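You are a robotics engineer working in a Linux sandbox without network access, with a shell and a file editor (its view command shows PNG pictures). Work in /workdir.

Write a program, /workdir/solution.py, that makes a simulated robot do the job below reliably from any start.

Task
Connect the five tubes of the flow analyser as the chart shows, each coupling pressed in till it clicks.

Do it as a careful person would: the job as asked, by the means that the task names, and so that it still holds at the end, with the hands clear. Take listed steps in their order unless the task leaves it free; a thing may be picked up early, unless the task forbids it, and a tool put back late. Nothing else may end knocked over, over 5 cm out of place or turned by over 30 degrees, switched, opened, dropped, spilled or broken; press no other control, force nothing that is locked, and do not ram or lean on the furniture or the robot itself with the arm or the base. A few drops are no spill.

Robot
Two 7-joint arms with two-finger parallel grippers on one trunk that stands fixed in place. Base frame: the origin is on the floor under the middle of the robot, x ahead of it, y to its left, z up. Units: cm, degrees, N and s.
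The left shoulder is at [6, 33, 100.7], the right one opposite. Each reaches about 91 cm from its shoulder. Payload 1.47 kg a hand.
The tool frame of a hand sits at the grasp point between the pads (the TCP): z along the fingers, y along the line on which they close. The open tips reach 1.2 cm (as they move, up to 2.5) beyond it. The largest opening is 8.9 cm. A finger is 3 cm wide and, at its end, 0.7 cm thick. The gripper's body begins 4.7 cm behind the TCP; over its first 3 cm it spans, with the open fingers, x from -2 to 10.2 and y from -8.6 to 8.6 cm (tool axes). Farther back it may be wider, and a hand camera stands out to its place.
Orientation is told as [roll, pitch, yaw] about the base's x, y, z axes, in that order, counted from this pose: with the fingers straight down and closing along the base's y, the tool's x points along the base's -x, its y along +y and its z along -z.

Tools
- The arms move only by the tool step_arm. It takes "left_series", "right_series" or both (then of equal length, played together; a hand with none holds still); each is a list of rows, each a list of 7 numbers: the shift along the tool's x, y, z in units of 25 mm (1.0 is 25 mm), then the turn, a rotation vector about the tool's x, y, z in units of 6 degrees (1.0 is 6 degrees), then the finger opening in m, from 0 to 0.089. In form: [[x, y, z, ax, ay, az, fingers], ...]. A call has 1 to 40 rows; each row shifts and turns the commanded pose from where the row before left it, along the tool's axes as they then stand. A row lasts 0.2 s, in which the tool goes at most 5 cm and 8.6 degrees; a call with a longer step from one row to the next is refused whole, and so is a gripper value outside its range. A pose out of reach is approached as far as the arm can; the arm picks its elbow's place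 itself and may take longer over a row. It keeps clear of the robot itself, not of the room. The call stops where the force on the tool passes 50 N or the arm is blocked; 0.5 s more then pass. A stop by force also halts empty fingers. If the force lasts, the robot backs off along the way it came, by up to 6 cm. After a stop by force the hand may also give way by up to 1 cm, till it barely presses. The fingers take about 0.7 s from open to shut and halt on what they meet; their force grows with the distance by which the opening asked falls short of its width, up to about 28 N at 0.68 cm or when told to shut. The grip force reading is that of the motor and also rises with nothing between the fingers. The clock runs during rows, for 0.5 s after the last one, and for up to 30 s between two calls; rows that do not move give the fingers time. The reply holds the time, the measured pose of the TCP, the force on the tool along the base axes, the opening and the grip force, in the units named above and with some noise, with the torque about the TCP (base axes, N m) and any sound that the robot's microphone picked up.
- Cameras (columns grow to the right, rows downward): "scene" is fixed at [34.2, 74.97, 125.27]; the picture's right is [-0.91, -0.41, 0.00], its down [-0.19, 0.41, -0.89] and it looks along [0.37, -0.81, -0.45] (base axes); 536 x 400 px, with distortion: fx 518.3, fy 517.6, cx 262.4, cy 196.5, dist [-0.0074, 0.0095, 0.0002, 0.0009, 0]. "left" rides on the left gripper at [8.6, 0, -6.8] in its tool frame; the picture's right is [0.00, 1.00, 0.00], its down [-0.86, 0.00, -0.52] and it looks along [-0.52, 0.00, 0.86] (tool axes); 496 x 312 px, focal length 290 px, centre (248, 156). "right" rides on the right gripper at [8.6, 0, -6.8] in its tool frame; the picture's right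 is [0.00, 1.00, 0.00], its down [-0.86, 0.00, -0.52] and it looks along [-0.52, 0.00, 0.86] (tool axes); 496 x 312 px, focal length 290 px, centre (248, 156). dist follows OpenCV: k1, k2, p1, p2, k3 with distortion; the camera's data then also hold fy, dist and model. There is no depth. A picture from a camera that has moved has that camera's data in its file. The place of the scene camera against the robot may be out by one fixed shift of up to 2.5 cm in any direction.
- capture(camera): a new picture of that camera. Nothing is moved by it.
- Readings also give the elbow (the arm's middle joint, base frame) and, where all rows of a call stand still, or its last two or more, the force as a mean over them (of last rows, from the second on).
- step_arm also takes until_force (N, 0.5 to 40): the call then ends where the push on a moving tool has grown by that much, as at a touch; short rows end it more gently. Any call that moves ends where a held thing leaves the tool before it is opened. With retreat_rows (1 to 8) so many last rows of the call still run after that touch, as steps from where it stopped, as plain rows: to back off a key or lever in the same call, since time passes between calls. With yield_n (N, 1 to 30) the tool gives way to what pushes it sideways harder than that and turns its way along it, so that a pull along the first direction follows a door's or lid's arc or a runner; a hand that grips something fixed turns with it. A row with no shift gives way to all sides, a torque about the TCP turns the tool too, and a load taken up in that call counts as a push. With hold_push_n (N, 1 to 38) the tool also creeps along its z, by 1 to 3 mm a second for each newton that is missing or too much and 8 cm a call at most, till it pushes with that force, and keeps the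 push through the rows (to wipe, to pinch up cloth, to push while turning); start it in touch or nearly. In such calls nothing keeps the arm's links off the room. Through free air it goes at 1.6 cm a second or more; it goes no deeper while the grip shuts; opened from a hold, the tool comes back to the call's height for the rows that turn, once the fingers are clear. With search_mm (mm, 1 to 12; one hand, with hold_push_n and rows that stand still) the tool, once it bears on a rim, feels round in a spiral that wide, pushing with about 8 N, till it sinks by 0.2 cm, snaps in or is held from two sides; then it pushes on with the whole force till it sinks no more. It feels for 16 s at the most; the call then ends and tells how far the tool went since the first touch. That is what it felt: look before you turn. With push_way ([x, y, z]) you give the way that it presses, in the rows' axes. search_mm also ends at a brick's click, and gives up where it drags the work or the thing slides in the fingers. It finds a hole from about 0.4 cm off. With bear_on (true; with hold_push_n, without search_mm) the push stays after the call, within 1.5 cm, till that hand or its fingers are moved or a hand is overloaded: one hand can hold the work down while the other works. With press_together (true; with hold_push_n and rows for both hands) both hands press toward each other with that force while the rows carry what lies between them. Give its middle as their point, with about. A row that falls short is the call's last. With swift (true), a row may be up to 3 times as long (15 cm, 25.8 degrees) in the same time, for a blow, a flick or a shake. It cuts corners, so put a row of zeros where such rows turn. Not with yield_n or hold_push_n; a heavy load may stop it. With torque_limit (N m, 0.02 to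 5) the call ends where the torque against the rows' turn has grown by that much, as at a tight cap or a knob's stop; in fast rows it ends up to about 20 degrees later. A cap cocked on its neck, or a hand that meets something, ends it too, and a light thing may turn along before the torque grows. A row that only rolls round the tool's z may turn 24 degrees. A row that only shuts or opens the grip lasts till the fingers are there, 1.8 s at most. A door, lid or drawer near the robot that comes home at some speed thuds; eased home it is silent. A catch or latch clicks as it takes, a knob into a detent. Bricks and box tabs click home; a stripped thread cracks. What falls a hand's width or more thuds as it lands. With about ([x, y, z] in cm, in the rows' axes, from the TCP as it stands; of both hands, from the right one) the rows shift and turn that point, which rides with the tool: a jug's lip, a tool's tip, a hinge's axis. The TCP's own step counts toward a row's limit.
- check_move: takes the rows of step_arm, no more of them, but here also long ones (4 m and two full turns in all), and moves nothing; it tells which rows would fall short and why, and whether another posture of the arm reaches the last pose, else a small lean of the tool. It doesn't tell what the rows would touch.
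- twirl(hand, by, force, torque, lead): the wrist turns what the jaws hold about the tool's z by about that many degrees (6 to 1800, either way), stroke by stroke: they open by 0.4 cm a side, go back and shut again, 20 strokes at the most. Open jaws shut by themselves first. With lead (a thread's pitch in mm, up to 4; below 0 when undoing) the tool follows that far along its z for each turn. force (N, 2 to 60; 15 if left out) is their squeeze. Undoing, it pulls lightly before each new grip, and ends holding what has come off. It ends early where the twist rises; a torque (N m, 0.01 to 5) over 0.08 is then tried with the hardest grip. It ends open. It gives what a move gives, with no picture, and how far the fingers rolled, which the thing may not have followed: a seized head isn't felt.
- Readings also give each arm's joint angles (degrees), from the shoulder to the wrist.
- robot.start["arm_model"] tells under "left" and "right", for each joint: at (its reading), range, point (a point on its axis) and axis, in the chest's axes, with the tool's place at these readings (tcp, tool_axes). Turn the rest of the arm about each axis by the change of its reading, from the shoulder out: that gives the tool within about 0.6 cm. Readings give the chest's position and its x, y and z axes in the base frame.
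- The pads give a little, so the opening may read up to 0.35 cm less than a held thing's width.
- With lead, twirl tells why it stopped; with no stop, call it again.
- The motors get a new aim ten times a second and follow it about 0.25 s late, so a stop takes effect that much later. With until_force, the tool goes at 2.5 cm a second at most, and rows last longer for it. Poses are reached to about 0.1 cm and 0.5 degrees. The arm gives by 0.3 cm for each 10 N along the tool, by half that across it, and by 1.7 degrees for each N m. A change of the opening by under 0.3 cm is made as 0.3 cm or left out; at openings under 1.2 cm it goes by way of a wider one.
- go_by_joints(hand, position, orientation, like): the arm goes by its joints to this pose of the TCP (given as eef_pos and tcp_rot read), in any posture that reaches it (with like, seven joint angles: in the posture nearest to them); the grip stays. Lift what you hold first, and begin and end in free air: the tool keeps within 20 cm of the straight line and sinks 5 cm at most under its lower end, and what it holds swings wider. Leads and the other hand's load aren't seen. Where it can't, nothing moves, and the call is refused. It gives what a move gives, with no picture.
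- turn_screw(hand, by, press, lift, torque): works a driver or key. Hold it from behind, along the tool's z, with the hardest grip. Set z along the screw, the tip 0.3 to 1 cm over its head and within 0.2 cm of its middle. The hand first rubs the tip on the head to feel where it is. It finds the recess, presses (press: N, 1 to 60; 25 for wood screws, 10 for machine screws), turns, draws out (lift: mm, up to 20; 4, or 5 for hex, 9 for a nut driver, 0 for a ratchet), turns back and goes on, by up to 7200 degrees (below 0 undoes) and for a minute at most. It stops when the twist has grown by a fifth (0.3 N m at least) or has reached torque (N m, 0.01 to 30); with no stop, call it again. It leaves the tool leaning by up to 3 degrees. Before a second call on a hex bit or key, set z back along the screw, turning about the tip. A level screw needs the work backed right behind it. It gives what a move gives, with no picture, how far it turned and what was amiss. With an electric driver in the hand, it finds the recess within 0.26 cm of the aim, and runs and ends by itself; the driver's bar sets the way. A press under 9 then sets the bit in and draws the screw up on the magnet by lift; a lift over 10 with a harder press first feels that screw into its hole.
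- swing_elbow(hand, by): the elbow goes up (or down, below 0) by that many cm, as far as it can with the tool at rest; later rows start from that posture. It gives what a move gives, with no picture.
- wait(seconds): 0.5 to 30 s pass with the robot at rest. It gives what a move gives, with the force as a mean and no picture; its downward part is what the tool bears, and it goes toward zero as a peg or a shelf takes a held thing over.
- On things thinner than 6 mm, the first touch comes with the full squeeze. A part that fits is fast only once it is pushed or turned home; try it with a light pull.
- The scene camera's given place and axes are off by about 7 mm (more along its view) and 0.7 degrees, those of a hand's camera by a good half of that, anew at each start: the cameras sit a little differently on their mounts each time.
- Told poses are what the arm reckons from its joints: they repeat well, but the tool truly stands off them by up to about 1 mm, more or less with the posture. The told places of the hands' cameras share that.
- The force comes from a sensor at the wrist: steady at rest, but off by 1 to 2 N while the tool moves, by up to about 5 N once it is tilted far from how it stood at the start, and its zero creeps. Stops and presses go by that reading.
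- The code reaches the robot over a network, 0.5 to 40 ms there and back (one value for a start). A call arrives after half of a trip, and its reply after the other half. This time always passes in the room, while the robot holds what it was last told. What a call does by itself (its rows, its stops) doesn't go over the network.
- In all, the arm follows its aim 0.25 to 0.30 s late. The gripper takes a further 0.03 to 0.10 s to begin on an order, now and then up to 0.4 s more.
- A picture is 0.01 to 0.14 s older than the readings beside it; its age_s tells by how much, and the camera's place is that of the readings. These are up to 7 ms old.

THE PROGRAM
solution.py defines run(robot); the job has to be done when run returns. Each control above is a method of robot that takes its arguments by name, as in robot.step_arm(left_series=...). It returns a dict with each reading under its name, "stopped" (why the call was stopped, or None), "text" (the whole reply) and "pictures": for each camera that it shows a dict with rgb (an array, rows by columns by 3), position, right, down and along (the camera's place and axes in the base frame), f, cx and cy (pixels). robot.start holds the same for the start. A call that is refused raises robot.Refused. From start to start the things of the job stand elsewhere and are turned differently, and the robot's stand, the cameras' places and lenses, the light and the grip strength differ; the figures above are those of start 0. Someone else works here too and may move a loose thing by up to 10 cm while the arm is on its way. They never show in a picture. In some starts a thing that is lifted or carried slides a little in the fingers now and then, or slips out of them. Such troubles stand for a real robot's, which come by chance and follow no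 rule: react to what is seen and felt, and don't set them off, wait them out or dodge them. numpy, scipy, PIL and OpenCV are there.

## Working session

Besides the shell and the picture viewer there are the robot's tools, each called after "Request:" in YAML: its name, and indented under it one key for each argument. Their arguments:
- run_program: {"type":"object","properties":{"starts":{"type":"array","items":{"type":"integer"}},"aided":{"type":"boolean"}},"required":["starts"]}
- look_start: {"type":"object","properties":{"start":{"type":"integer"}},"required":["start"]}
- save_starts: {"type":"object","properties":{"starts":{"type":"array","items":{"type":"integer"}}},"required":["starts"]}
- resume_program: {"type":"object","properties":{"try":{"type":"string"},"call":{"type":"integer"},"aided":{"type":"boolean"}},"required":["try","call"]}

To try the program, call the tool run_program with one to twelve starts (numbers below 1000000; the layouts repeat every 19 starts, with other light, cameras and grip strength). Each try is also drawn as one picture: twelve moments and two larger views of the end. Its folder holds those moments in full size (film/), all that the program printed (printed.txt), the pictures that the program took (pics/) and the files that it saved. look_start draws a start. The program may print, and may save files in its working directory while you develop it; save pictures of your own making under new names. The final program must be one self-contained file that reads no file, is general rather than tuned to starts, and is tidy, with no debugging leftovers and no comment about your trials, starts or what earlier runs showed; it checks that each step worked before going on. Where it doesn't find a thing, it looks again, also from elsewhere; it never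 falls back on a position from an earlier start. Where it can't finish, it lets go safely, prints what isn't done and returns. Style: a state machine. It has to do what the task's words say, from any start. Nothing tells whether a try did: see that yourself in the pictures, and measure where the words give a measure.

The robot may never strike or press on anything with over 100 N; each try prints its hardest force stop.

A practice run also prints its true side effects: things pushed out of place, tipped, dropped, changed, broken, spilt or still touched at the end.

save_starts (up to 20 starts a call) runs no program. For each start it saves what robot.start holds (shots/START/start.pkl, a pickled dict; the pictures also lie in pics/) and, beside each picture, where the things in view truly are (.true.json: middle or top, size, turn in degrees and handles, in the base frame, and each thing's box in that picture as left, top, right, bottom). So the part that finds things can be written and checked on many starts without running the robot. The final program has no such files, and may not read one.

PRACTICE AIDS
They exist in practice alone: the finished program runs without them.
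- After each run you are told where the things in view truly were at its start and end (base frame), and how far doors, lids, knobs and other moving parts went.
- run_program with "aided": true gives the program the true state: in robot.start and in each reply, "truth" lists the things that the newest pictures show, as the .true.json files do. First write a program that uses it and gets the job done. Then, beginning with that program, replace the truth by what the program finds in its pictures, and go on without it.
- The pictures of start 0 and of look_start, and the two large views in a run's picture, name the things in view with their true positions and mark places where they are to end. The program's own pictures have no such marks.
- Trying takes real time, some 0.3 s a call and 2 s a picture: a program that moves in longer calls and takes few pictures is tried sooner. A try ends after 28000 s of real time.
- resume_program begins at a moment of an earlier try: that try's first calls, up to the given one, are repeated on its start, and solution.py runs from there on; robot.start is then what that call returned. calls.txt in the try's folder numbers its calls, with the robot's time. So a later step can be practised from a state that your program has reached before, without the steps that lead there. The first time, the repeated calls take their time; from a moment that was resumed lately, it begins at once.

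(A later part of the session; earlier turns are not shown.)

```bash
cd /workdir && cat src/60_job.py | sed -n 1,370p
```

```text
# ---------------------------------------------------------------- the job

class Job:
    """The state machine. Each state is a method that does one step, checks it, and gives the next state."""

    # Eyes and targets on the analyser's left side, measured from the middle of its ports.
    SURVEY = [((2, 10, 39), (5, 18, -5)), ((14, 20, 34), (9, 22, -5)),
              ((8, 36, 34), (7, 25, -5)), ((-7, 27, 35), (1, 23, -5))]
    FRONT_SURVEY = [((-11, 20, 31), (-8, 18, -5)), ((-7, 6, 32), (-8, 10, -5))]
    CLOSE_LOOK = (2, 4, 27), (0, 3, 0)
    CHART_LOOK = (5, 5, 33), (26, 3, 1)
    STAND_OFF, HOVER, CLEAR_HEIGHT, TETHER = 13.0, 4.0, 12.0, 21.0
    WIDE_GAPE, NARROW_GAPE = 4.2, 2.3
    GUARD, HARD_TAKE, MOST_SETBACKS = 7.0, 15.0, 16

    def __init__(self, robot):
        self.rig = Rig(robot)
        self.random = self.rig.random
        self.analyser = self.chart = self.hold = self.load = None
        self.seated, self.tubes, self.tried_points = {}, {}, []
        self.views, self.grips, self.rounds = [], [], 0
        self.coupling = self.far_end = None
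        self.strand, self.tried_grips = np.zeros((0, 3)), []
        self.spare_end, self.look_further = False, True
        self.setbacks = 0

    def run(self):
        state = self.find_analyser
        while state:
            try:
                state = state()
            except Setback as setback:
                print(f"Setback: {setback}.")
                self.setbacks += 1
                state = self.recover

    # ---- what is known

    def port(self, number):
        return self.analyser.to_base(PORTS[number])

    def open_ports(self, colour):
        return [number for number in self.chart[colour] if number not in self.seated]

    def port_of(self, colour, hand):
        """The number of that port of this colour which is on the hand's side."""
        return max(self.chart[colour], key=lambda number: SIDE[hand] * PORTS[number, 1])

    def seated_middle(self, number):
        return self.port(number) + (TIP_OFFSET - SEATED_DEPTH) * UP

    def note_seated(self, number, colour):
        self.seated[number] = colour
        self.rig.room.put(f"port {number}", (-0.7, -0.7, -BODY_HALF), (0.7, 0.7, BODY_HALF), self.seated_middle(number))

    def note_open(self, number):
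        del self.seated[number], self.rig.room.boxes[f"port {number}"]

    def note_loose_things(self):
        """Tells the rig of the plugged tubes' loops and of the tube that a hand has."""
        balls = [np.zeros((0, 4))]
        balls += [np.insert(tube.points[::4], 3, 0.5, axis=1) for c, tube in self.tubes.items() if not self.open_ports(c)]
        self.rig.loops = np.vstack(balls)
        if self.hold:
            tool = self.rig.pose(self.hold.hand)
            plugged = [self.seated_middle(n) for n in self.chart[self.hold.colour] if n in self.seated]
            for end in self.hold.ends:
                known = [self.coupling[0]] if self.coupling and end is self.hold.ends[0] else plugged
                bottom, radius = (known[0], 2.5) if known else (self.hold.hanging(tool, end), 4.0)
                balls.append(string_of_balls(self.hold.joint(tool, end), bottom, radius))
        self.rig.loose = np.vstack(balls)

    def look(self, hand, eye, target, scatter=3.0):
        """A view by this hand from a place on its own side of the analyser, or None."""
        eye, target = self.analyser.to_base(np.array([eye, target]) * [1, SIDE[hand], 1])
        self.rig.shut(hand)
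        view = self.rig.look_from(hand, eye, target, scatter)
        if view is None:
            self.rig.park(OTHER[hand])
            view = self.rig.look_from(hand, eye, target, 2 * scatter)
        return view

    # ---- states: looking

    def find_analyser(self):
        rig = self.rig
        rig.room.put("table", (45, -100, 0), (200, 100, 88))
        rig.fingers("left", 0)
        for y in (10, 0, 20, -8, 28):
            view = rig.look_from("left", np.array([63.0, y, 119]), np.array([67.0, y - 10, 78]))
            self.analyser = view and find_analyser(view)
            if self.analyser:
                self.analyser.furnish(rig.room)
                put_chart(rig.room, self.analyser.to_base((23, 0, 7.5)), self.analyser.turn)
                self.views = [view]
                return self.calibrate
        print("Not done: the analyser can't be found, so no tube is connected.")
        return None

    def calibrate(self):
        for hand in HANDS[::-1]:
            self.views += filter(None, [self.look(hand, *self.CLOSE_LOOK), self.look(hand, *self.SURVEY[0])])
        self.analyser.calibrate(self.views)
        self.analyser.furnish(self.rig.room)
        return self.read_chart

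    def read_chart(self):
        readings = []
        for attempt in range(8):
            view = self.look(HANDS[attempt % 2], *self.CHART_LOOK, scatter=2.0 + attempt)
            readings += filter(None, [view and read_chart(view)])
            if len(readings) > 1 and readings[-1][0] == readings[-2][0]:
                self.chart, middle, turn = readings[-1]
                put_chart(self.rig.room, middle, turn)
                return self.survey
        print("Not done: the chart can't be read, so no tube is connected.")
        return None

    def survey(self):
        """Looks over the whole table: traces the tubes, and sees whether the plugged couplings are still in."""
        places = self.SURVEY + self.FRONT_SURVEY * self.look_further
        views = [view for hand in HANDS for place in places if (view := self.look(hand, *place))]
        self.look_further = False
        if self.views:
            self.analyser.calibrate(self.views + views)
            self.analyser.furnish(self.rig.room)
            self.views = []
        for number, colour in list(self.seated.items()):
            if not shows_coupling(views, colour, self.port(number) + 2.2 * UP):
                self.note_open(number)
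        if len(self.seated) == len(PORTS):
            return self.finish
        low, high = self.analyser.middle + [(-22, -52, TABLE_LEVEL + 0.1), (34, 52, 13)]
        self.tubes = {colour: Tube(views, colour, self.rig.room, low, high) for colour in COLOURS}
        self.note_loose_things()
        return self.unplug if any(len(self.open_ports(colour)) == 1 for colour in COLOURS) else self.pinch

    # ---- states: picking a tube up

    def burden(self, tube):
        """A cost for doing this tube now: high if others are in its way, low if it is in theirs."""
        cost = 0.0
        for other in self.tubes.values():
            if other is not tube and self.open_ports(other.colour):
                cost += min(12, np.interp(tube.rises_over(other), [-0.3, 0.3], [8, 1]).sum())
                cost += 12 * any(other.passes(self.port(number)) for number in self.chart[tube.colour])
        u, v, w = self.analyser.to_local(tube.balls()[:, :3]).T
        return cost - 6 * min(1, np.mean((u > -3) & (np.abs(v) < 21)) * 4)

    def pinch_options(self, tube):
        """The pinches on this tube that an arm can make: cost, hand, posture at the stand-off, pinch."""
        rig = self.rig
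        clutter = np.vstack([other.balls() for other in self.tubes.values() if other is not tube])
        found = [pinch for spot in tube.spots() for pinch in pinches(spot, clutter, rig.room, rig.arms.values())]
        for pinch in found:
            pinch.cost += 3 * sum(norm(pinch.spot.point - point) < 1.5 for point in self.tried_points)
        found = sorted(found, key=lambda pinch: pinch.cost)[:500]
        if not found:
            return []
        poses = tuple(np.array(part) for part in zip(*(pinch.pose for pinch in found)))
        costs, options = np.array([pinch.cost for pinch in found]), []
        for hand in HANDS:
            arm = rig.arms[hand]
            q, index = arm.postures(*poses)
            if not len(q):
                continue
            back, made = arm.follow(q, backed(pick(poses, index), self.STAND_OFF), 2)
            gap = np.minimum(rig.link_gap(hand, q), rig.room_gaps(hand, back[:, -1], self.NARROW_GAPE).min(axis=1))
            cost = costs[index] + 4 * np.maximum(arm.strain(q), arm.strain(back[:, -1])) + np.maximum(0, 4 - gap)
            best = [i for i in np.argsort(cost) if made[i] and gap[i] > 2 and Arm.plain(back[i, -1])][:4]
            options += [(cost[i], hand, back[i, -1], found[index[i]]) for i in best]
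        return options

    def pinch(self):
        """Takes the next tube between the finger tips of one hand."""
        rig, options = self.rig, []
        tubes = [(self.burden(tube), tube) for colour, tube in self.tubes.items() if self.open_ports(colour) and len(tube.balls())]
        for burden, tube in sorted(tubes, key=lambda pair: pair[0]):
            if not options or burden + 1 < min(option[0] for option in options):
                options += [(burden + cost, *rest) for cost, *rest in self.pinch_options(tube)]
        for _, hand, posture, pinch in sorted(options, key=lambda option: option[0])[:6]:
            rig.park(OTHER[hand])
            rig.fingers(hand, pinch.spot.opening)
            if rig.travel(hand, posture):
                break
        else:
            raise Setback("no loose tube is seen where a hand can take it")
        self.tried_points.append(pinch.spot.point)
        try:
            self.close_on(hand, pinch)
        except Setback:
            rig.let_go(hand, pinch.spot.opening)
            raise
        self.hold, self.far_end = pinch.hold(hand), pinch.spot.far_end
        self.spare_end = len(self.hold.ends) > 1
        return self.lift

    def close_on(self, hand, pinch):
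        rig, colour = self.rig, pinch.spot.colour
        if not rig.glide({hand: backed(pinch.pose, 6)}):
            raise Setback(f"the {hand} hand doesn't get over the {colour} tube")
        offset = pinch.offset(rig.look(hand))
        if offset is None:
            raise Setback(f"the {colour} tube is no longer where it was seen")
        pose = pinch.pose[0] + offset, pinch.pose[1]
        if not rig.glide({hand: backed(pose, 1.0)}, step=0.6, until_force=4):
            raise Setback(f"the {hand} hand met something over the {colour} tube")
        if not rig.glide({hand: backed(pose, -0.35 * pinch.shallow)}, step=0.15, until_force=2.5):
            rig.glide({hand: backed(rig.pose(hand), 0.05)})
        rig.fingers(hand, 0)
        if not 0.15 < rig.width(hand) < pinch.spot.widest:
            raise Setback(f"the {hand} hand closed on nothing, or on more than the {colour} tube")

    def unplug(self):
        """Takes a tube that has only one end plugged by that end, and draws it out to begin anew."""
        rig = self.rig
        number, colour = next((n, c) for n, c in self.seated.items() if self.open_ports(c))
        hand, middle = "left" if PORTS[number, 1] > 0 else "right", self.seated_middle(number)
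        rig.park(OTHER[hand])
        views = []
        for _ in range(3):
            views += filter(None, [rig.look_round(hand, middle, 20, views)])
        (_, frame), _ = oriented(views, colour, (middle, frame_from(-UP, X)))
        slants, turns = self.random.uniform(-0.45, 1.0, 120), np.pi * self.random.integers(2, size=120)
        grips = grip_pose(upright(self.port(number), -SEATED_DEPTH, np.full(120, bearing(frame[:, 0]))), slants, turns)
        self.note_open(number)
        q, index = rig.arms[hand].postures(*grips)
        back, made = rig.arms[hand].follow(q, backed(pick(grips, index), self.STAND_OFF), 2)
        cost = np.where(made & Arm.plain(back[:, -1]), self.seat_cost(hand, q) + np.abs(slants[index] - 0.4), np.inf)
        self.note_seated(number, colour)
        rig.fingers(hand, self.NARROW_GAPE + 0.4)
        choice = next((index[i] for i in np.argsort(cost)[:5] if cost[i] < np.inf and rig.travel(hand, back[i, -1])), None)
        if choice is None:
            raise Setback(f"the {hand} hand has no way to the coupling in port {number + 1}")
        pos, frame = pick(grips, choice)
        rig.glide({hand: backed((pos, frame), 6)}, until_force=self.GUARD)
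        if rig.glide({hand: (pos + self.analyser.offset(rig.look(hand)), frame)}, step=0.6, until_force=4):
            rig.fingers(hand, 0)
        if not 1.3 < rig.width(hand) < 1.65:
            rig.let_go(hand, self.NARROW_GAPE + 0.4)
            raise Setback(f"the {hand} hand doesn't get hold of the coupling in port {number + 1}")
        pos, frame = rig.pose(hand)
        self.hold = Load(hand, colour, (pos, frame), (middle, frame @ about(Y, -slants[choice]) @ about(UP, turns[choice]))).hold()
        self.note_open(number)
        rig.glide({hand: (pos + 2.5 * UP, frame)}, step=0.3, until_force=30)
        self.far_end, self.spare_end = middle, False
        return self.lift

    # ---- states: letting a tube hang

    def holding_poses(self, hold, places, most_tilt=1.0):
        """Poses of the holding hand, rolled and leaning at random, that hold the tube at these places; and their rolls."""
        count, arm, (_, frame) = len(places), self.rig.arms[hold.hand], self.rig.pose(hold.hand)
        tilt = self.random.uniform(0, most_tilt, (count, 1))
        fingers = np.sin(tilt) * heading(bearing(places - arm.shoulder) + self.random.normal(0, 0.5, count)) - np.cos(tilt) * UP
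        rolls = arm.roll_sense * (self.random.uniform(arm.low[6], arm.high[6], count) - self.rig.joints(hold.hand)[0, 6])
        frames = tipping(frame[:, 2], fingers) @ frame @ about(UP, rolls)
        return (places - apply(frames, hold.point), frames), rolls

    def exchange_places(self, hold, count):
        """Places, drawn at random, from which the tube may hang between the arms."""
        height = Hold.SAG * hold.longest + self.CLEAR_HEIGHT
        return self.analyser.to_base(self.random.uniform((-9, -22, height - 6), (8, 22, height + 10), (count, 3)))

    def exposure(self, hold, tools, first=None):
        """A cost for holding the tube at these poses: low if its ends hang over the analyser, clear of the plugged tubes
        and near the port of the free hand, and don't leave the hand upward. first is where the first end hangs, if known.
        """
        places = [hold.hanging(tools, end) for end in hold.ends]
        u, v, w = np.moveaxis(self.analyser.to_local(np.array(places if first is None else [first, *places[1:]])), -1, 0)
        aim = 0.6 * PORTS[self.port_of(hold.colour, OTHER[hold.hand]), 1]
        cost = 0.1 * np.abs(u) + 0.4 * np.maximum(0, np.abs(u) - 4) + 0.5 * np.maximum(0, self.CLEAR_HEIGHT - w)
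        way, length = hold.ends[0]
        toppling = np.interp(apply(tools[1], way)[..., 2], [-0.2, 0.4, 0.9], [0, 0.7, 4]) * np.interp(length, [8, 16], [0, 1])
        return cost.sum(axis=0) + 0.06 * np.abs(v[0] - aim) + toppling

    def check_hold(self):
        if self.rig.width(self.hold.hand) < (1.2 if self.hold.load else 0.12):
            raise Setback(f"the {self.hold.colour} tube slipped out of the {self.hold.hand} hand")

    def move_hold(self, goal, roll, hanging=True):
        """Moves the holding hand: smoothly if the tube hangs free, and else slowly, feeling for whatever holds it back."""
        hand, manner = self.hold.hand, {"step": 2.6, "eased": True} if hanging else {"until_force": self.GUARD}
        arrived = self.rig.glide({hand: goal}, {hand: roll}, **manner)
        self.check_hold()
        if not arrived:
            raise Setback(f"the {self.hold.colour} tube, or the arm that holds it, was held back")

    def lift(self):
        """Peels the tube off what it lies on."""
        rig, hold = self.rig, self.hold
        self.move_hold(backed(rig.pose(hold.hand), 4), 0.0, hanging=False)
        peak = 0.5 * (hold.place(rig.pose(hold.hand)) + self.far_end)
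        peak[2] = self.analyser.middle[2] + Hold.SAG * hold.longest + self.CLEAR_HEIGHT
        shifts = self.random.normal(0, 1, (600, 3)) * self.random.uniform(0, 12, (600, 1)) * [1, 1, 0.5]
        poses, rolls = self.holding_poses(hold, peak + shifts)
        _, cost = rig.glides(hold.hand, poses, rolls, count=10)
        cost += 0.3 * norm(shifts) + 0.6 * np.maximum(0, -shifts[:, 2]) + np.abs(rolls)
        cost += 0.6 * np.maximum(0, -3 - self.analyser.to_local(peak + shifts)[:, 0])
        if cost.min() == np.inf:
            raise Setback(f"the {hold.hand} hand can't lift the {hold.colour} tube")
        self.move_hold(pick(poses, cost.argmin()), rolls[cost.argmin()], hanging=False)
        return self.dangle

    def dangling(self, hold, alone=True):
        """A move that lets the tube hang well between the arms: its postures, its goal and its roll. None if there is none."""
        poses, rolls = self.holding_poses(hold, self.exchange_places(hold, 4000), 1.15)
        rough = self.exposure(hold, poses) + 0.3 * np.abs(rolls) + 2 * poses[1][:, 2, 2]
        best = np.argsort(rough + self.rig.arms[hold.hand].awkwardness(*poses))[:500]
        way, cost = self.rig.glides(hold.hand, pick(poses, best), rolls[best], count=10, alone=alone)
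        cost += rough[best] + 0.4 * np.abs(way[:, -1, 6])
        choice = best[cost.argmin()]
        return (way[cost.argmin()], pick(poses, choice), rolls[choice]) if cost.min() < np.inf else None

    def dangle(self):
        """Brings the tube, hanging, to where both hands can work on it."""
        plan = self.dangling(self.hold)
        if plan is None:
            raise Setback(f"the {self.hold.hand} hand can't bring the {self.hold.colour} tube over the analyser")
        self.move_hold(*plan[1:])
        self.coupling, self.rounds, self.tried_grips = None, 0, []
        return self.inspect

    # ---- states: taking a hanging coupling

    def inspect(self):
        """Both hands look at the hanging coupling that is to be taken next."""
        rig, hold, hand = self.rig, self.hold, OTHER[self.hold.hand]
        self.note_loose_things()
        rig.shut(hand)
        tool, fresh = rig.pose(hold.hand), self.coupling is None
        guess = target = hold.hanging(tool, hold.ends[0]) if fresh else self.coupling[0]
        leeway = 6 + 0.4 * hold.ends[0][1]
        span = np.minimum(leeway, [13, 13, 17])
        self.views, found = [], None
        for attempt, rise in enumerate((0, 7, -7, 12, 0, 0)):
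            self.views += filter(None, [rig.look_round(hand, target, 27 if fresh and not found else 21, self.views)])
            if attempt == 0:
                continue
            if attempt == 1:
                self.views.insert(0, rig.look(hold.hand))
            seen = find_couplings(self.views, hold.colour, guess - span, guess + span)
            seen = [f for f in seen if norm(f[0][0] - hold.place(tool)) > 3.3 and norm(f[0][0] - guess) < leeway]
            found = min(seen, key=lambda f: norm(f[0][0] - guess) - 6 * f[2], default=None)
            coupling, sureness, support = found or ((guess + rise * UP, None), 0, 0)
            target = coupling[0]
            if support > 1.7 and (attempt > 3 or sureness > 1 and (not fresh or attempt > 1 and support > 2.5)):
                self.coupling = coupling
                return self.trace if fresh else self.present
        self.check_hold()
        if self.spare_end:
            return self.change_ends
        raise Setback(f"no {hold.colour} coupling is seen hanging from the {hold.hand} hand")

    def trace(self):
        """Traces the tube where it leaves the hanging coupling, and makes sure that no other tube has come along."""
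        rig, hold, (middle, frame) = self.rig, self.hold, self.coupling
        tool = rig.pose(hold.hand)
        hold.ends.sort(key=lambda end: norm(hold.hanging(tool, end) - middle))
        low, high = hold.place(tool) + [(-15, -15, 0), (15, 15, 8)]
        low[2] = self.analyser.middle[2] + 6
        for colour in (colour for colour in COLOURS if colour != hold.colour and self.open_ports(colour)):
            points = Tube(self.views, colour, rig.room, low, high).points
            lying = self.tubes[colour].balls()[:, :3]
            if np.sum(norm(points[:, None] - lying).min(axis=1, initial=np.inf) > 2) >= 8:
                raise Setback(f"the {colour} tube hangs on the {hold.colour} one")
        strand = (Tube(self.views, hold.colour, rig.room, low, high).points - middle) @ frame
        self.strand = strand[(norm(strand) > 2.6) & (norm(strand) < 10) & (norm(strand - (hold.place(tool) - middle) @ frame) > 2)]
```

```bash
cd /workdir && cat src/60_job.py | sed -n 371,720p
```

```text
        return self.present

    def change_ends(self):
        """Turns to the other end of a pinched tube."""
        self.hold.ends.reverse()
        self.coupling, self.rounds, self.tried_grips, self.spare_end = None, 0, [], False
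        return self.inspect

    def seat_cost(self, hand, q):
        """A cost for each posture in which the hand seats a coupling and lets it go; infinite without room for that."""
        gap, link_gap = self.rig.room_gaps(hand, q, self.NARROW_GAPE).min(axis=1), self.rig.link_gap(hand, q)
        cost = 4 * self.rig.arms[hand].strain(q) + 4 * np.maximum(0, 0.5 - gap) + np.maximum(0, 4 - link_gap)
        cost += np.interp(q[:, 5], [-0.3, 0.35], [2, 0])
        return np.where((gap > 0.1) & (link_gap > 1.5), cost, np.inf)

    @staticmethod
    def spigot_cost(ways):
        """A cost for seating a coupling with its spigot heading these ways: high if the tube leaves along the row."""
        return 1.5 * np.sin(ways) ** 2 + 1.2 * (1 - np.cos(ways))

    def grip_cost(self, slants, turns):
        """A cost for each grip on the hanging coupling: high if its tube gets into the fingers, or if one like it has failed."""
        pos, frame = grip_pose((np.zeros(3), np.eye(3)), slants, turns)
        gaps = finger_gap(np.einsum("gpi,gij->gpj", self.strand - pos[:, None], frame), self.WIDE_GAPE)
        cost = np.interp(np.sort(np.insert(gaps, [0, 0], 9, axis=1))[:, 1], [-0.5, 0.2, 1.2], [10, 3, 0])
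        return cost + sum(3 * np.exp(-8 * (slants - slant) ** 2) * (np.cos(turns - turn) > 0) for slant, turn in self.tried_grips)

    def seatings(self):
        """The grips with which the free hand can serve its port: slants, turns, ways of the spigot, and costs."""
        hand, count = OTHER[self.hold.hand], 24
        number = self.port_of(self.hold.colour, hand)
        slants, ways = np.meshgrid(np.linspace(-0.45, 1.05, 16), np.arange(count) * 2 * np.pi / count, indexing="ij")
        seats = grip_pose(upright(self.port(number), -SEATED_DEPTH, ways.ravel()), slants.ravel(), 0.0)
        q, index = self.rig.arms[hand].postures(*seats)
        cost = np.full(ways.size, np.inf)
        if len(q):
            np.minimum.at(cost, index, self.seat_cost(hand, q))
        cost = cost.reshape(ways.shape) + (slants - 0.45) ** 2
        turns, slants = np.repeat([0, np.pi], len(cost)), np.tile(slants[:, 0], 2)
        cost = np.vstack([cost, np.roll(cost, count // 2, axis=1)]) + self.spigot_cost(ways[0])
        cost += self.grip_cost(slants, turns)[:, None]
        fit = np.flatnonzero(cost.min(axis=1) < cost.min() + 6)
        if not len(fit):
            raise Setback(f"the {hand} hand has no room at port {number + 1}")
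        return np.column_stack([slants, turns, ways[0, cost.argmin(axis=1)], cost.min(axis=1)])[fit]

    def takes(self, couplings, holder, seatings):
        """For each hanging coupling, posture of the holding arm and seating, ways for the free hand to take it.

        Gives their costs, and for each the index of its coupling, the posture that it begins in, the slant and the turn.
        """
        rig, hold, hand = self.rig, self.hold, OTHER[self.hold.hand]
        arm, (slants, turns, ways, cost) = rig.arms[hand], seatings.T
        skews = np.clip(self.random.normal(0, 0.12, len(turns)), -0.25, 0.25)
        grips = grip_pose(couplings, slants, turns + skews)
        q, index = arm.postures(*grips)
        if not len(q):
            return np.array([np.inf]), [0], q, slants, turns
        cost = (cost + 2 * np.abs(skews) + 0.4 * arm.awkwardness(*grips))[index]
        slants, turns, ways, couplings = slants[index], (turns + skews)[index], ways[index], pick(couplings, index)
        back, out = arm.follow(q, backed(pick(grips, index), self.STAND_OFF), 2)
        way = np.concatenate([q[:, None], back, arm.plainer(back[:, -1])[:, None]], axis=1)
        cost += 4 * arm.strain(way).max(axis=1) + np.abs(way[:, -1] - way[:, -2]).max(axis=1)

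        tools = pick(rig.arms[hold.hand].forward(holder), index)
        spigots = couplings[0] + 2.5 * couplings[1][:, :, 0]
        tube = np.concatenate([np.linspace(spigots, hold.joint(tools, hold.ends[0]), 10, axis=1), hold.strands(tools)[:, 10:]], axis=1)
        centres, radii = rig.balls(hold.hand, holder)
        room, apart, untouched = np.min([[rig.room.gaps(*balls).min(axis=1), gap_between(balls, (centres[index], radii)),
                                          np.minimum(gap_between(balls, (tube, np.zeros(tube.shape[1]))), rig.loops_gap(balls))]
                                         for k in range(4) for balls in [rig.balls(hand, way[:, k], self.WIDE_GAPE)]], axis=0)
        cost += np.maximum(0, 4 - room) + np.maximum(0, 4 - apart) + 2 * np.maximum(0, 1.5 - untouched)
        if hold.load:
            hover = grip_pose(upright(self.port(self.port_of(hold.colour, hand)), self.HOVER, ways), slants, turns)
            forth, over = arm.follow(q, hover, 6, arm.rolls_to(q, hover[1]))
            cost += np.where(over, 0.4 * np.abs(forth[:, -1] - q).max(axis=1), 4)
        cost[~(out & Arm.plain(way[:, -1]) & (room > 1.6) & (apart > 1.6))] = np.inf
        return cost, index, way[:, -1], slants, turns

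    def presentation(self, seatings):
        """The best move of the holding hand that lets the other take the coupling: cost, goal, roll, coupling's pose."""
        rig, hold, hand, count = self.rig, self.hold, OTHER[self.hold.hand], 20000
        tool, seatings, length = rig.pose(hold.hand), self.random.choice(seatings, count), hold.ends[0][1]
        poses, rolls = self.holding_poses(hold, self.exchange_places(hold, count), np.interp(length, [8, 16], [1.4, 1.15]))
        hung = hold.swung(self.coupling, tool, poses)
        costs = self.exposure(hold, poses, hung[0]) + 0.2 * np.abs(rolls) + 0.04 * norm(poses[0] - tool[0])
        doubt = 0.4 * norm(turn_between(self.coupling[1], hung[1])) + 1.5 * norm(poses[1][:, 2] - tool[1][2])
        costs += np.interp(length, [8, 16], [0.3, 1]) * doubt
        grips = grip_pose(hung, seatings[:, 0], seatings[:, 1])
        rough = costs + seatings[:, 3] + rig.arms[hold.hand].awkwardness(*poses) + rig.arms[hand].awkwardness(*backed(grips, 6))
        rough += np.interp(norm(backed(poses, 20)[0] - backed(grips, 20)[0]), [15, 27], [12, 0])
        fit = np.argsort(rough)[:600]
        way, cost = rig.glides(hold.hand, pick(poses, fit), rolls[fit], count=10, alone=False)
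        best = np.argsort(cost + rough[fit])[:300]
        fit, way, cost = fit[best], way[best], cost[best] + costs[fit[best]]
        taking, index, *_ = self.takes(pick(hung, fit), way[:, -1], seatings[fit])
        total = taking + cost[index]
        choice = fit[index[total.argmin()]]
        return total.min(), pick(poses, choice), rolls[choice], pick(hung, choice)

    def present(self):
        """Leaves the coupling as it hangs if the free hand can take it well, and else turns and moves it."""
        rig, hold, count = self.rig, self.hold, 150
        self.check_hold()
        self.rounds += 1
        seatings = self.seatings()
        copies = np.tile(self.coupling[0], (count, 1)), np.tile(self.coupling[1], (count, 1, 1))
        cost, _, postures, slants, turns = self.takes(copies, rig.joints(hold.hand, count), self.random.choice(seatings, count))
        stay = cost.min() + self.exposure(hold, rig.pose(hold.hand), self.coupling[0])
        self.grips = [(postures[i], slants[i], turns[i]) for i in np.argsort(cost)[:5] if cost[i] < np.inf]
        if stay < 4 + 2.5 * self.rounds and self.rounds < 7:
            return self.take
        move, goal, roll, coupling = self.presentation(seatings) if self.rounds < 6 else (np.inf,) * 4
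        if self.spare_end and (min(stay, move) > self.HARD_TAKE or self.rounds > 3):
            return self.change_ends
        if stay < move + 2 and self.rounds < 7:
            return self.take
        if move == np.inf:
            raise Setback(f"the {hold.colour} coupling can't be brought where it can be taken")
        self.make_way(goal, roll)
        self.move_hold(goal, roll)
        self.coupling = coupling
        return self.inspect

    def make_way(self, goal, roll):
        """Parks the free hand if it is near the way that the holding hand or its tube will go."""
        rig, hold = self.rig, self.hold
        way, _ = rig.arms[hold.hand].follow(rig.joints(hold.hand), goal, 10, roll)
        other, tube = rig.balls(OTHER[hold.hand]), hold.strands(rig.arms[hold.hand].forward(way[0]))
        gaps = gap_between(rig.balls(hold.hand, way[0]), other), gap_between((tube, np.full(tube.shape[1], 3.0)), other)
        if np.min(gaps) < 4:
            rig.park(OTHER[hold.hand])
        if rig.glides(hold.hand, pick(goal, None), roll, count=10)[1][0] == np.inf:
            raise Setback(f"the {hold.hand} hand has no room to turn the {hold.colour} tube")

    def take(self):
        """The free hand takes the hanging coupling by its top end."""
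        rig, hold, hand = self.rig, self.hold, OTHER[self.hold.hand]
        self.note_loose_things()
        rig.fingers(hand, self.WIDE_GAPE)
        grip = next((grip for posture, *grip in self.grips if rig.travel(hand, posture)), None)
        if grip is None:
            self.rounds += 1
            return self.inspect
        self.tried_grips.append(grip)
        planned = self.coupling
        if not rig.glide({hand: backed(grip_pose(planned, *grip), self.STAND_OFF)}):
            return self.try_again
        for distance, manner in ((5.0, {"step": 1.6}), (0.0, {"step": 1.0, "until_force": 5})):
            self.views.append(rig.look(hand))
            coupling, shares = fit_body(self.views, hold.colour, self.coupling, [0.7, 0.7, 0.7, 0.2, 0.2])
            self.coupling, _ = oriented(self.views, hold.colour, coupling)
            if shares[-1] < 0.4 or norm(turn_between(planned[1], self.coupling[1])) > 0.6:
                return self.try_again
            if not rig.glide({hand: backed(grip_pose(self.coupling, *grip), distance)}, **manner):
                return self.try_again
        rig.fingers(hand, 0)
        load = Load(hand, hold.colour, rig.pose(hand), self.coupling)
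        if not 1.3 < rig.width(hand) < 1.65 or load.measure(rig.look(hand), self.random, np.inf) > 0.5:
            return self.try_again
        self.load, self.coupling, self.rounds = load, None, 0
        return self.carry if hold.load else self.hand_over

    def try_again(self):
        """Draws back from a coupling that wasn't taken well, to look at it afresh."""
        self.rig.let_go(OTHER[self.hold.hand], self.WIDE_GAPE)
        self.check_hold()
        self.coupling = None
        self.rounds += 1
        return self.inspect

    def escort(self, way, anchor, tether):
        """A move of the holding hand that keeps it near the anchor while the other arm goes this way: cost, goal, roll."""
        rig, hold, count = self.rig, self.hold, 900
        rise = self.random.uniform(-0.1, 1.3, (count, 1))
        ways = np.cos(rise) * heading(self.random.uniform(-np.pi, np.pi, count)) + np.sin(rise) * UP
        places = anchor + ways * tether * self.random.uniform(0.7, 1.0, (count, 1))
        poses, rolls = self.holding_poses(hold, places)
        mine, cost = rig.glides(hold.hand, poses, rolls, len(way), alone=False)
        others = [rig.balls(self.load.hand, q[None], self.NARROW_GAPE) for q in way]
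        apart = np.min([gap_between(rig.balls(hold.hand, q), other) for q, other in zip(mine.swapaxes(0, 1), others)], axis=0)
        tube = np.linspace(anchor, places, 12, axis=1)[:, 3:]
        cost += 1.5 * np.maximum(0, 5 - apart) + np.maximum(0, 2 - gap_between((tube, np.zeros(9)), others[-1]))
        cost += 0.6 * np.abs(rolls) + 0.3 * np.maximum(0, -8 - self.analyser.to_local(places)[:, 0])
        cost[apart < 1.2] = np.inf
        return cost.min(), pick(poses, cost.argmin()), rolls[cost.argmin()]

    def move_both(self, goals, rolls):
        """Moves the loaded hand and the one that has the tube's other end, slowly. Tells whether nothing held them back."""
        arrived = self.rig.glide(goals, rolls, until_force=self.GUARD + 2)
        self.check_load()
        return arrived

    def check_load(self):
        if self.rig.width(self.load.hand) < 1.2:
            raise Setback(f"the {self.load.colour} coupling slipped out of the {self.load.hand} hand")

    def hand_over(self):
        """The pinching hand lets go, so that the tube hangs from the coupling that was taken; a low one is raised first."""
        rig, old, new = self.rig, self.hold, self.load.hold()
        tether = norm(old.place(rig.pose(old.hand)) - new.place(rig.pose(new.hand))) - 4.5
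        if tether > 8 and (plan := self.dangling(new, alone=False)):
            way, goal, roll = plan
            cost, aside, twist = self.escort(way, new.place(goal), tether)
            if cost < np.inf:
                self.move_both({new.hand: goal, old.hand: aside}, {new.hand: roll, old.hand: twist})
        self.hold, self.load, self.spare_end = new, None, False
        rig.let_go(old.hand, 2.5)
        self.note_loose_things()
        rig.park(old.hand)
        return self.dangle

    # ---- states: plugging

    def approaches(self, start, ways):
        """Straight moves from the postures start that bring the load over its port, with its spigot heading these ways.

        Gives their goals, their rolls, the postures on the way and down into the port, and their costs.
        """
        rig, load, hand = self.rig, self.load, self.load.hand
        port = self.port(self.port_of(load.colour, hand))
        above, seats = (load.tool(upright(port, height, ways)) for height in (self.HOVER, -SEATED_DEPTH))
        rolls = rig.arms[hand].rolls_to(start, above[1])
        way, cost = rig.glides(hand, above, rolls, count=10, alone=not self.hold, start=start)
        down, made = rig.arms[hand].follow(way[:, -1], seats, 1)
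        cost += self.seat_cost(hand, down[:, 0]) + self.spigot_cost(ways) + 0.3 * np.abs(rolls)
        return above, rolls, np.concatenate([way, down], axis=1), np.where(made, cost, np.inf)

    def carry(self):
        """Brings the coupling upright over its port, while the other hand, if it has the other end, keeps near."""
        rig, hand = self.rig, self.load.hand
        above, twists, way, cost = self.approaches(rig.joints(hand, 48), np.linspace(-np.pi, np.pi, 48, endpoint=False))
        plans = []
        for i in np.argsort(cost)[:7:3] if self.hold else [cost.argmin()]:
            goals, rolls, total = {hand: pick(above, i)}, {hand: twists[i]}, cost[i]
            if self.hold and total < np.inf:
                extra, *move = self.escort(way[i], self.seated_middle(self.port_of(self.load.colour, hand)), self.TETHER)
                (goals[self.hold.hand], rolls[self.hold.hand]), total = move, total + extra
            plans.append((total, goals, rolls))
        total, goals, rolls = min(plans, key=lambda plan: plan[0])
        if total == np.inf:
            return self.ease
        arrived = self.move_both(goals, rolls) if self.hold else rig.glide(goals, rolls, step=1.6, turn=0.1, eased=True)
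        self.check_load()
        return self.plug if arrived else self.ease

    def ease(self):
        """Brings the hands that have the tube to easier postures near by, from which there is a way to the port."""
        rig, own, count = self.rig, self.load.hold(), 1000
        self.rounds += 1
        if self.rounds > 3:
            raise Setback(f"the {own.hand} hand has no way to port {self.port_of(own.colour, own.hand) + 1}")
        for hold, other in [(self.hold, own), (own, self.hold)] if self.hold else [(own, None)]:
            hand, place = hold.hand, hold.place(rig.pose(hold.hand))
            anchor = other.place(rig.pose(other.hand)) if other else self.port(self.port_of(own.colour, OTHER[hand]))
            places = place + self.random.normal(0, 5, (count, 3))
            poses, rolls = self.holding_poses(hold, places, 0.9)
            way, cost = rig.glides(hand, poses, rolls, count=10)
            excess = norm(places - anchor) - self.TETHER
            cost += 0.3 * np.abs(way[:, -1, 4:7:2]).sum(axis=1) + 0.3 * np.abs(rolls) + 0.3 * np.maximum(0, excess)
            cost[excess > max(0, norm(place - anchor) - self.TETHER - 1)] = np.inf
            if hold is own:
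                cost += np.minimum(20, self.approaches(way[:, -1], self.random.uniform(-np.pi, np.pi, count))[3])
            if cost.min() < np.inf:
                self.move_both({hand: pick(poses, cost.argmin())}, {hand: rolls[cost.argmin()]})
        return self.carry

    def plug(self):
        """Sets the pin on the port, feels it in, and presses till it clicks."""
        rig, load, hand = self.rig, self.load, self.load.hand
        number = self.port_of(load.colour, hand)
        for attempt in range(4):
            view = rig.look(hand)
            load.measure(view, self.random, 0.1 if attempt else 0.3)
            port = self.port(number) + self.analyser.offset(view)
            way = bearing(load.coupling(view.tool)[1][None, :, 0])
            near, seat = (pick(load.tool(upright(port, height, way)), 0) for height in (0.9, -SEATED_DEPTH))
            if rig.glide({hand: near}, step=0.6, until_force=5):
                rig.glide({hand: seat}, step=0.3, until_force=3)
                clicked = rig.heard("snap")
                for feeling in ({"search_mm": 6 + 2 * attempt}, {}):
                    rig.still_rows(hand, 6, hold_push_n=37, push_way=(-UP @ rig.pose(hand)[1]).tolist(), **feeling)
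                    if clicked or rig.heard("snap"):
                        self.note_seated(number, load.colour)
                        return self.leave
                    if rig.pose(hand)[0][2] > seat[0][2] + 0.8:
                        break
            self.check_load()
            pos, frame = rig.pose(hand)
            rig.glide({hand: (pos + 3 * UP, frame)}, step=0.3, until_force=self.GUARD)
        raise Setback(f"the {load.colour} coupling doesn't click into port {number + 1}")

    def leave(self):
        """Lets the plugged coupling go; and makes room for the other hand, if that has one still."""
        rig, hand = self.rig, self.load.hand
        self.load = None
        rig.fingers(hand, self.NARROW_GAPE)
        rig.glide({hand: backed(rig.pose(hand), 3)}, step=0.8, until_force=5)
        rig.let_go(hand, self.NARROW_GAPE, 12)
        if not self.hold:
            return self.survey
        self.check_hold()
        self.note_loose_things()
        rig.park(hand)
        self.load, self.hold, self.rounds = self.hold.load, None, 0
        return self.carry

    # ---- states: ending, well or badly

    def lay_down(self, hold):
        """Lays the tube along the table on the hand's own side; or lowers it where it is, if it is held back."""
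        rig, hand, count = self.rig, hold.hand, 600
        free = len(self.open_ports(hold.colour)) == 2
        for lowering in (False, True):
            u, v, w = self.analyser.to_local(hold.place(rig.pose(hand)))
            if free:
                ideal = (0, 36 * SIDE[hand], -3) if lowering else (14, 34 * SIDE[hand], max(w, 15) - 4)
            else:
                ideal = max(u, -5), v, -3 if lowering else w
            shifts = self.random.normal(0, 1, (count, 3)) * self.random.uniform(0, 9, (count, 1))
            poses, rolls = self.holding_poses(hold, self.analyser.to_base(ideal + shifts))
            cost = rig.glides(hand, poses, rolls)[1] + 0.6 * norm(shifts) + np.abs(rolls)
            best = cost.argmin()
            free &= cost[best] < np.inf and rig.glide({hand: pick(poses, best)}, {hand: rolls[best]}, until_force=self.GUARD)

    def recover(self):
        """Puts down whatever is held, and takes stock afresh."""
        rig, holds = self.rig, [hold for hold in (self.load and self.load.hold(), self.hold) if hold]
        self.load = self.hold = self.coupling = None
        self.views, self.look_further = [], True
        last = next((hold for hold in holds[::-1] if rig.width(hold.hand) > 0.12), None)
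        for hold in sorted(holds, key=lambda hold: hold is last):
            if hold is last:
                self.lay_down(hold)
            rig.let_go(hold.hand, 3.5)
        if self.setbacks > self.MOST_SETBACKS + 2:
            return None
        return self.finish if self.setbacks > self.MOST_SETBACKS else self.survey if self.chart else self.find_analyser

    def finish(self):
        undone = [c for c in COLOURS if not self.chart or self.open_ports(c)]
        print(f"Not done: tubes not fully connected: {', '.join(undone)}." if undone else "All five tubes are connected.")
        for hand in HANDS:
            self.rig.park(hand)
        return None


def run(robot):
    Job(robot).run()
```

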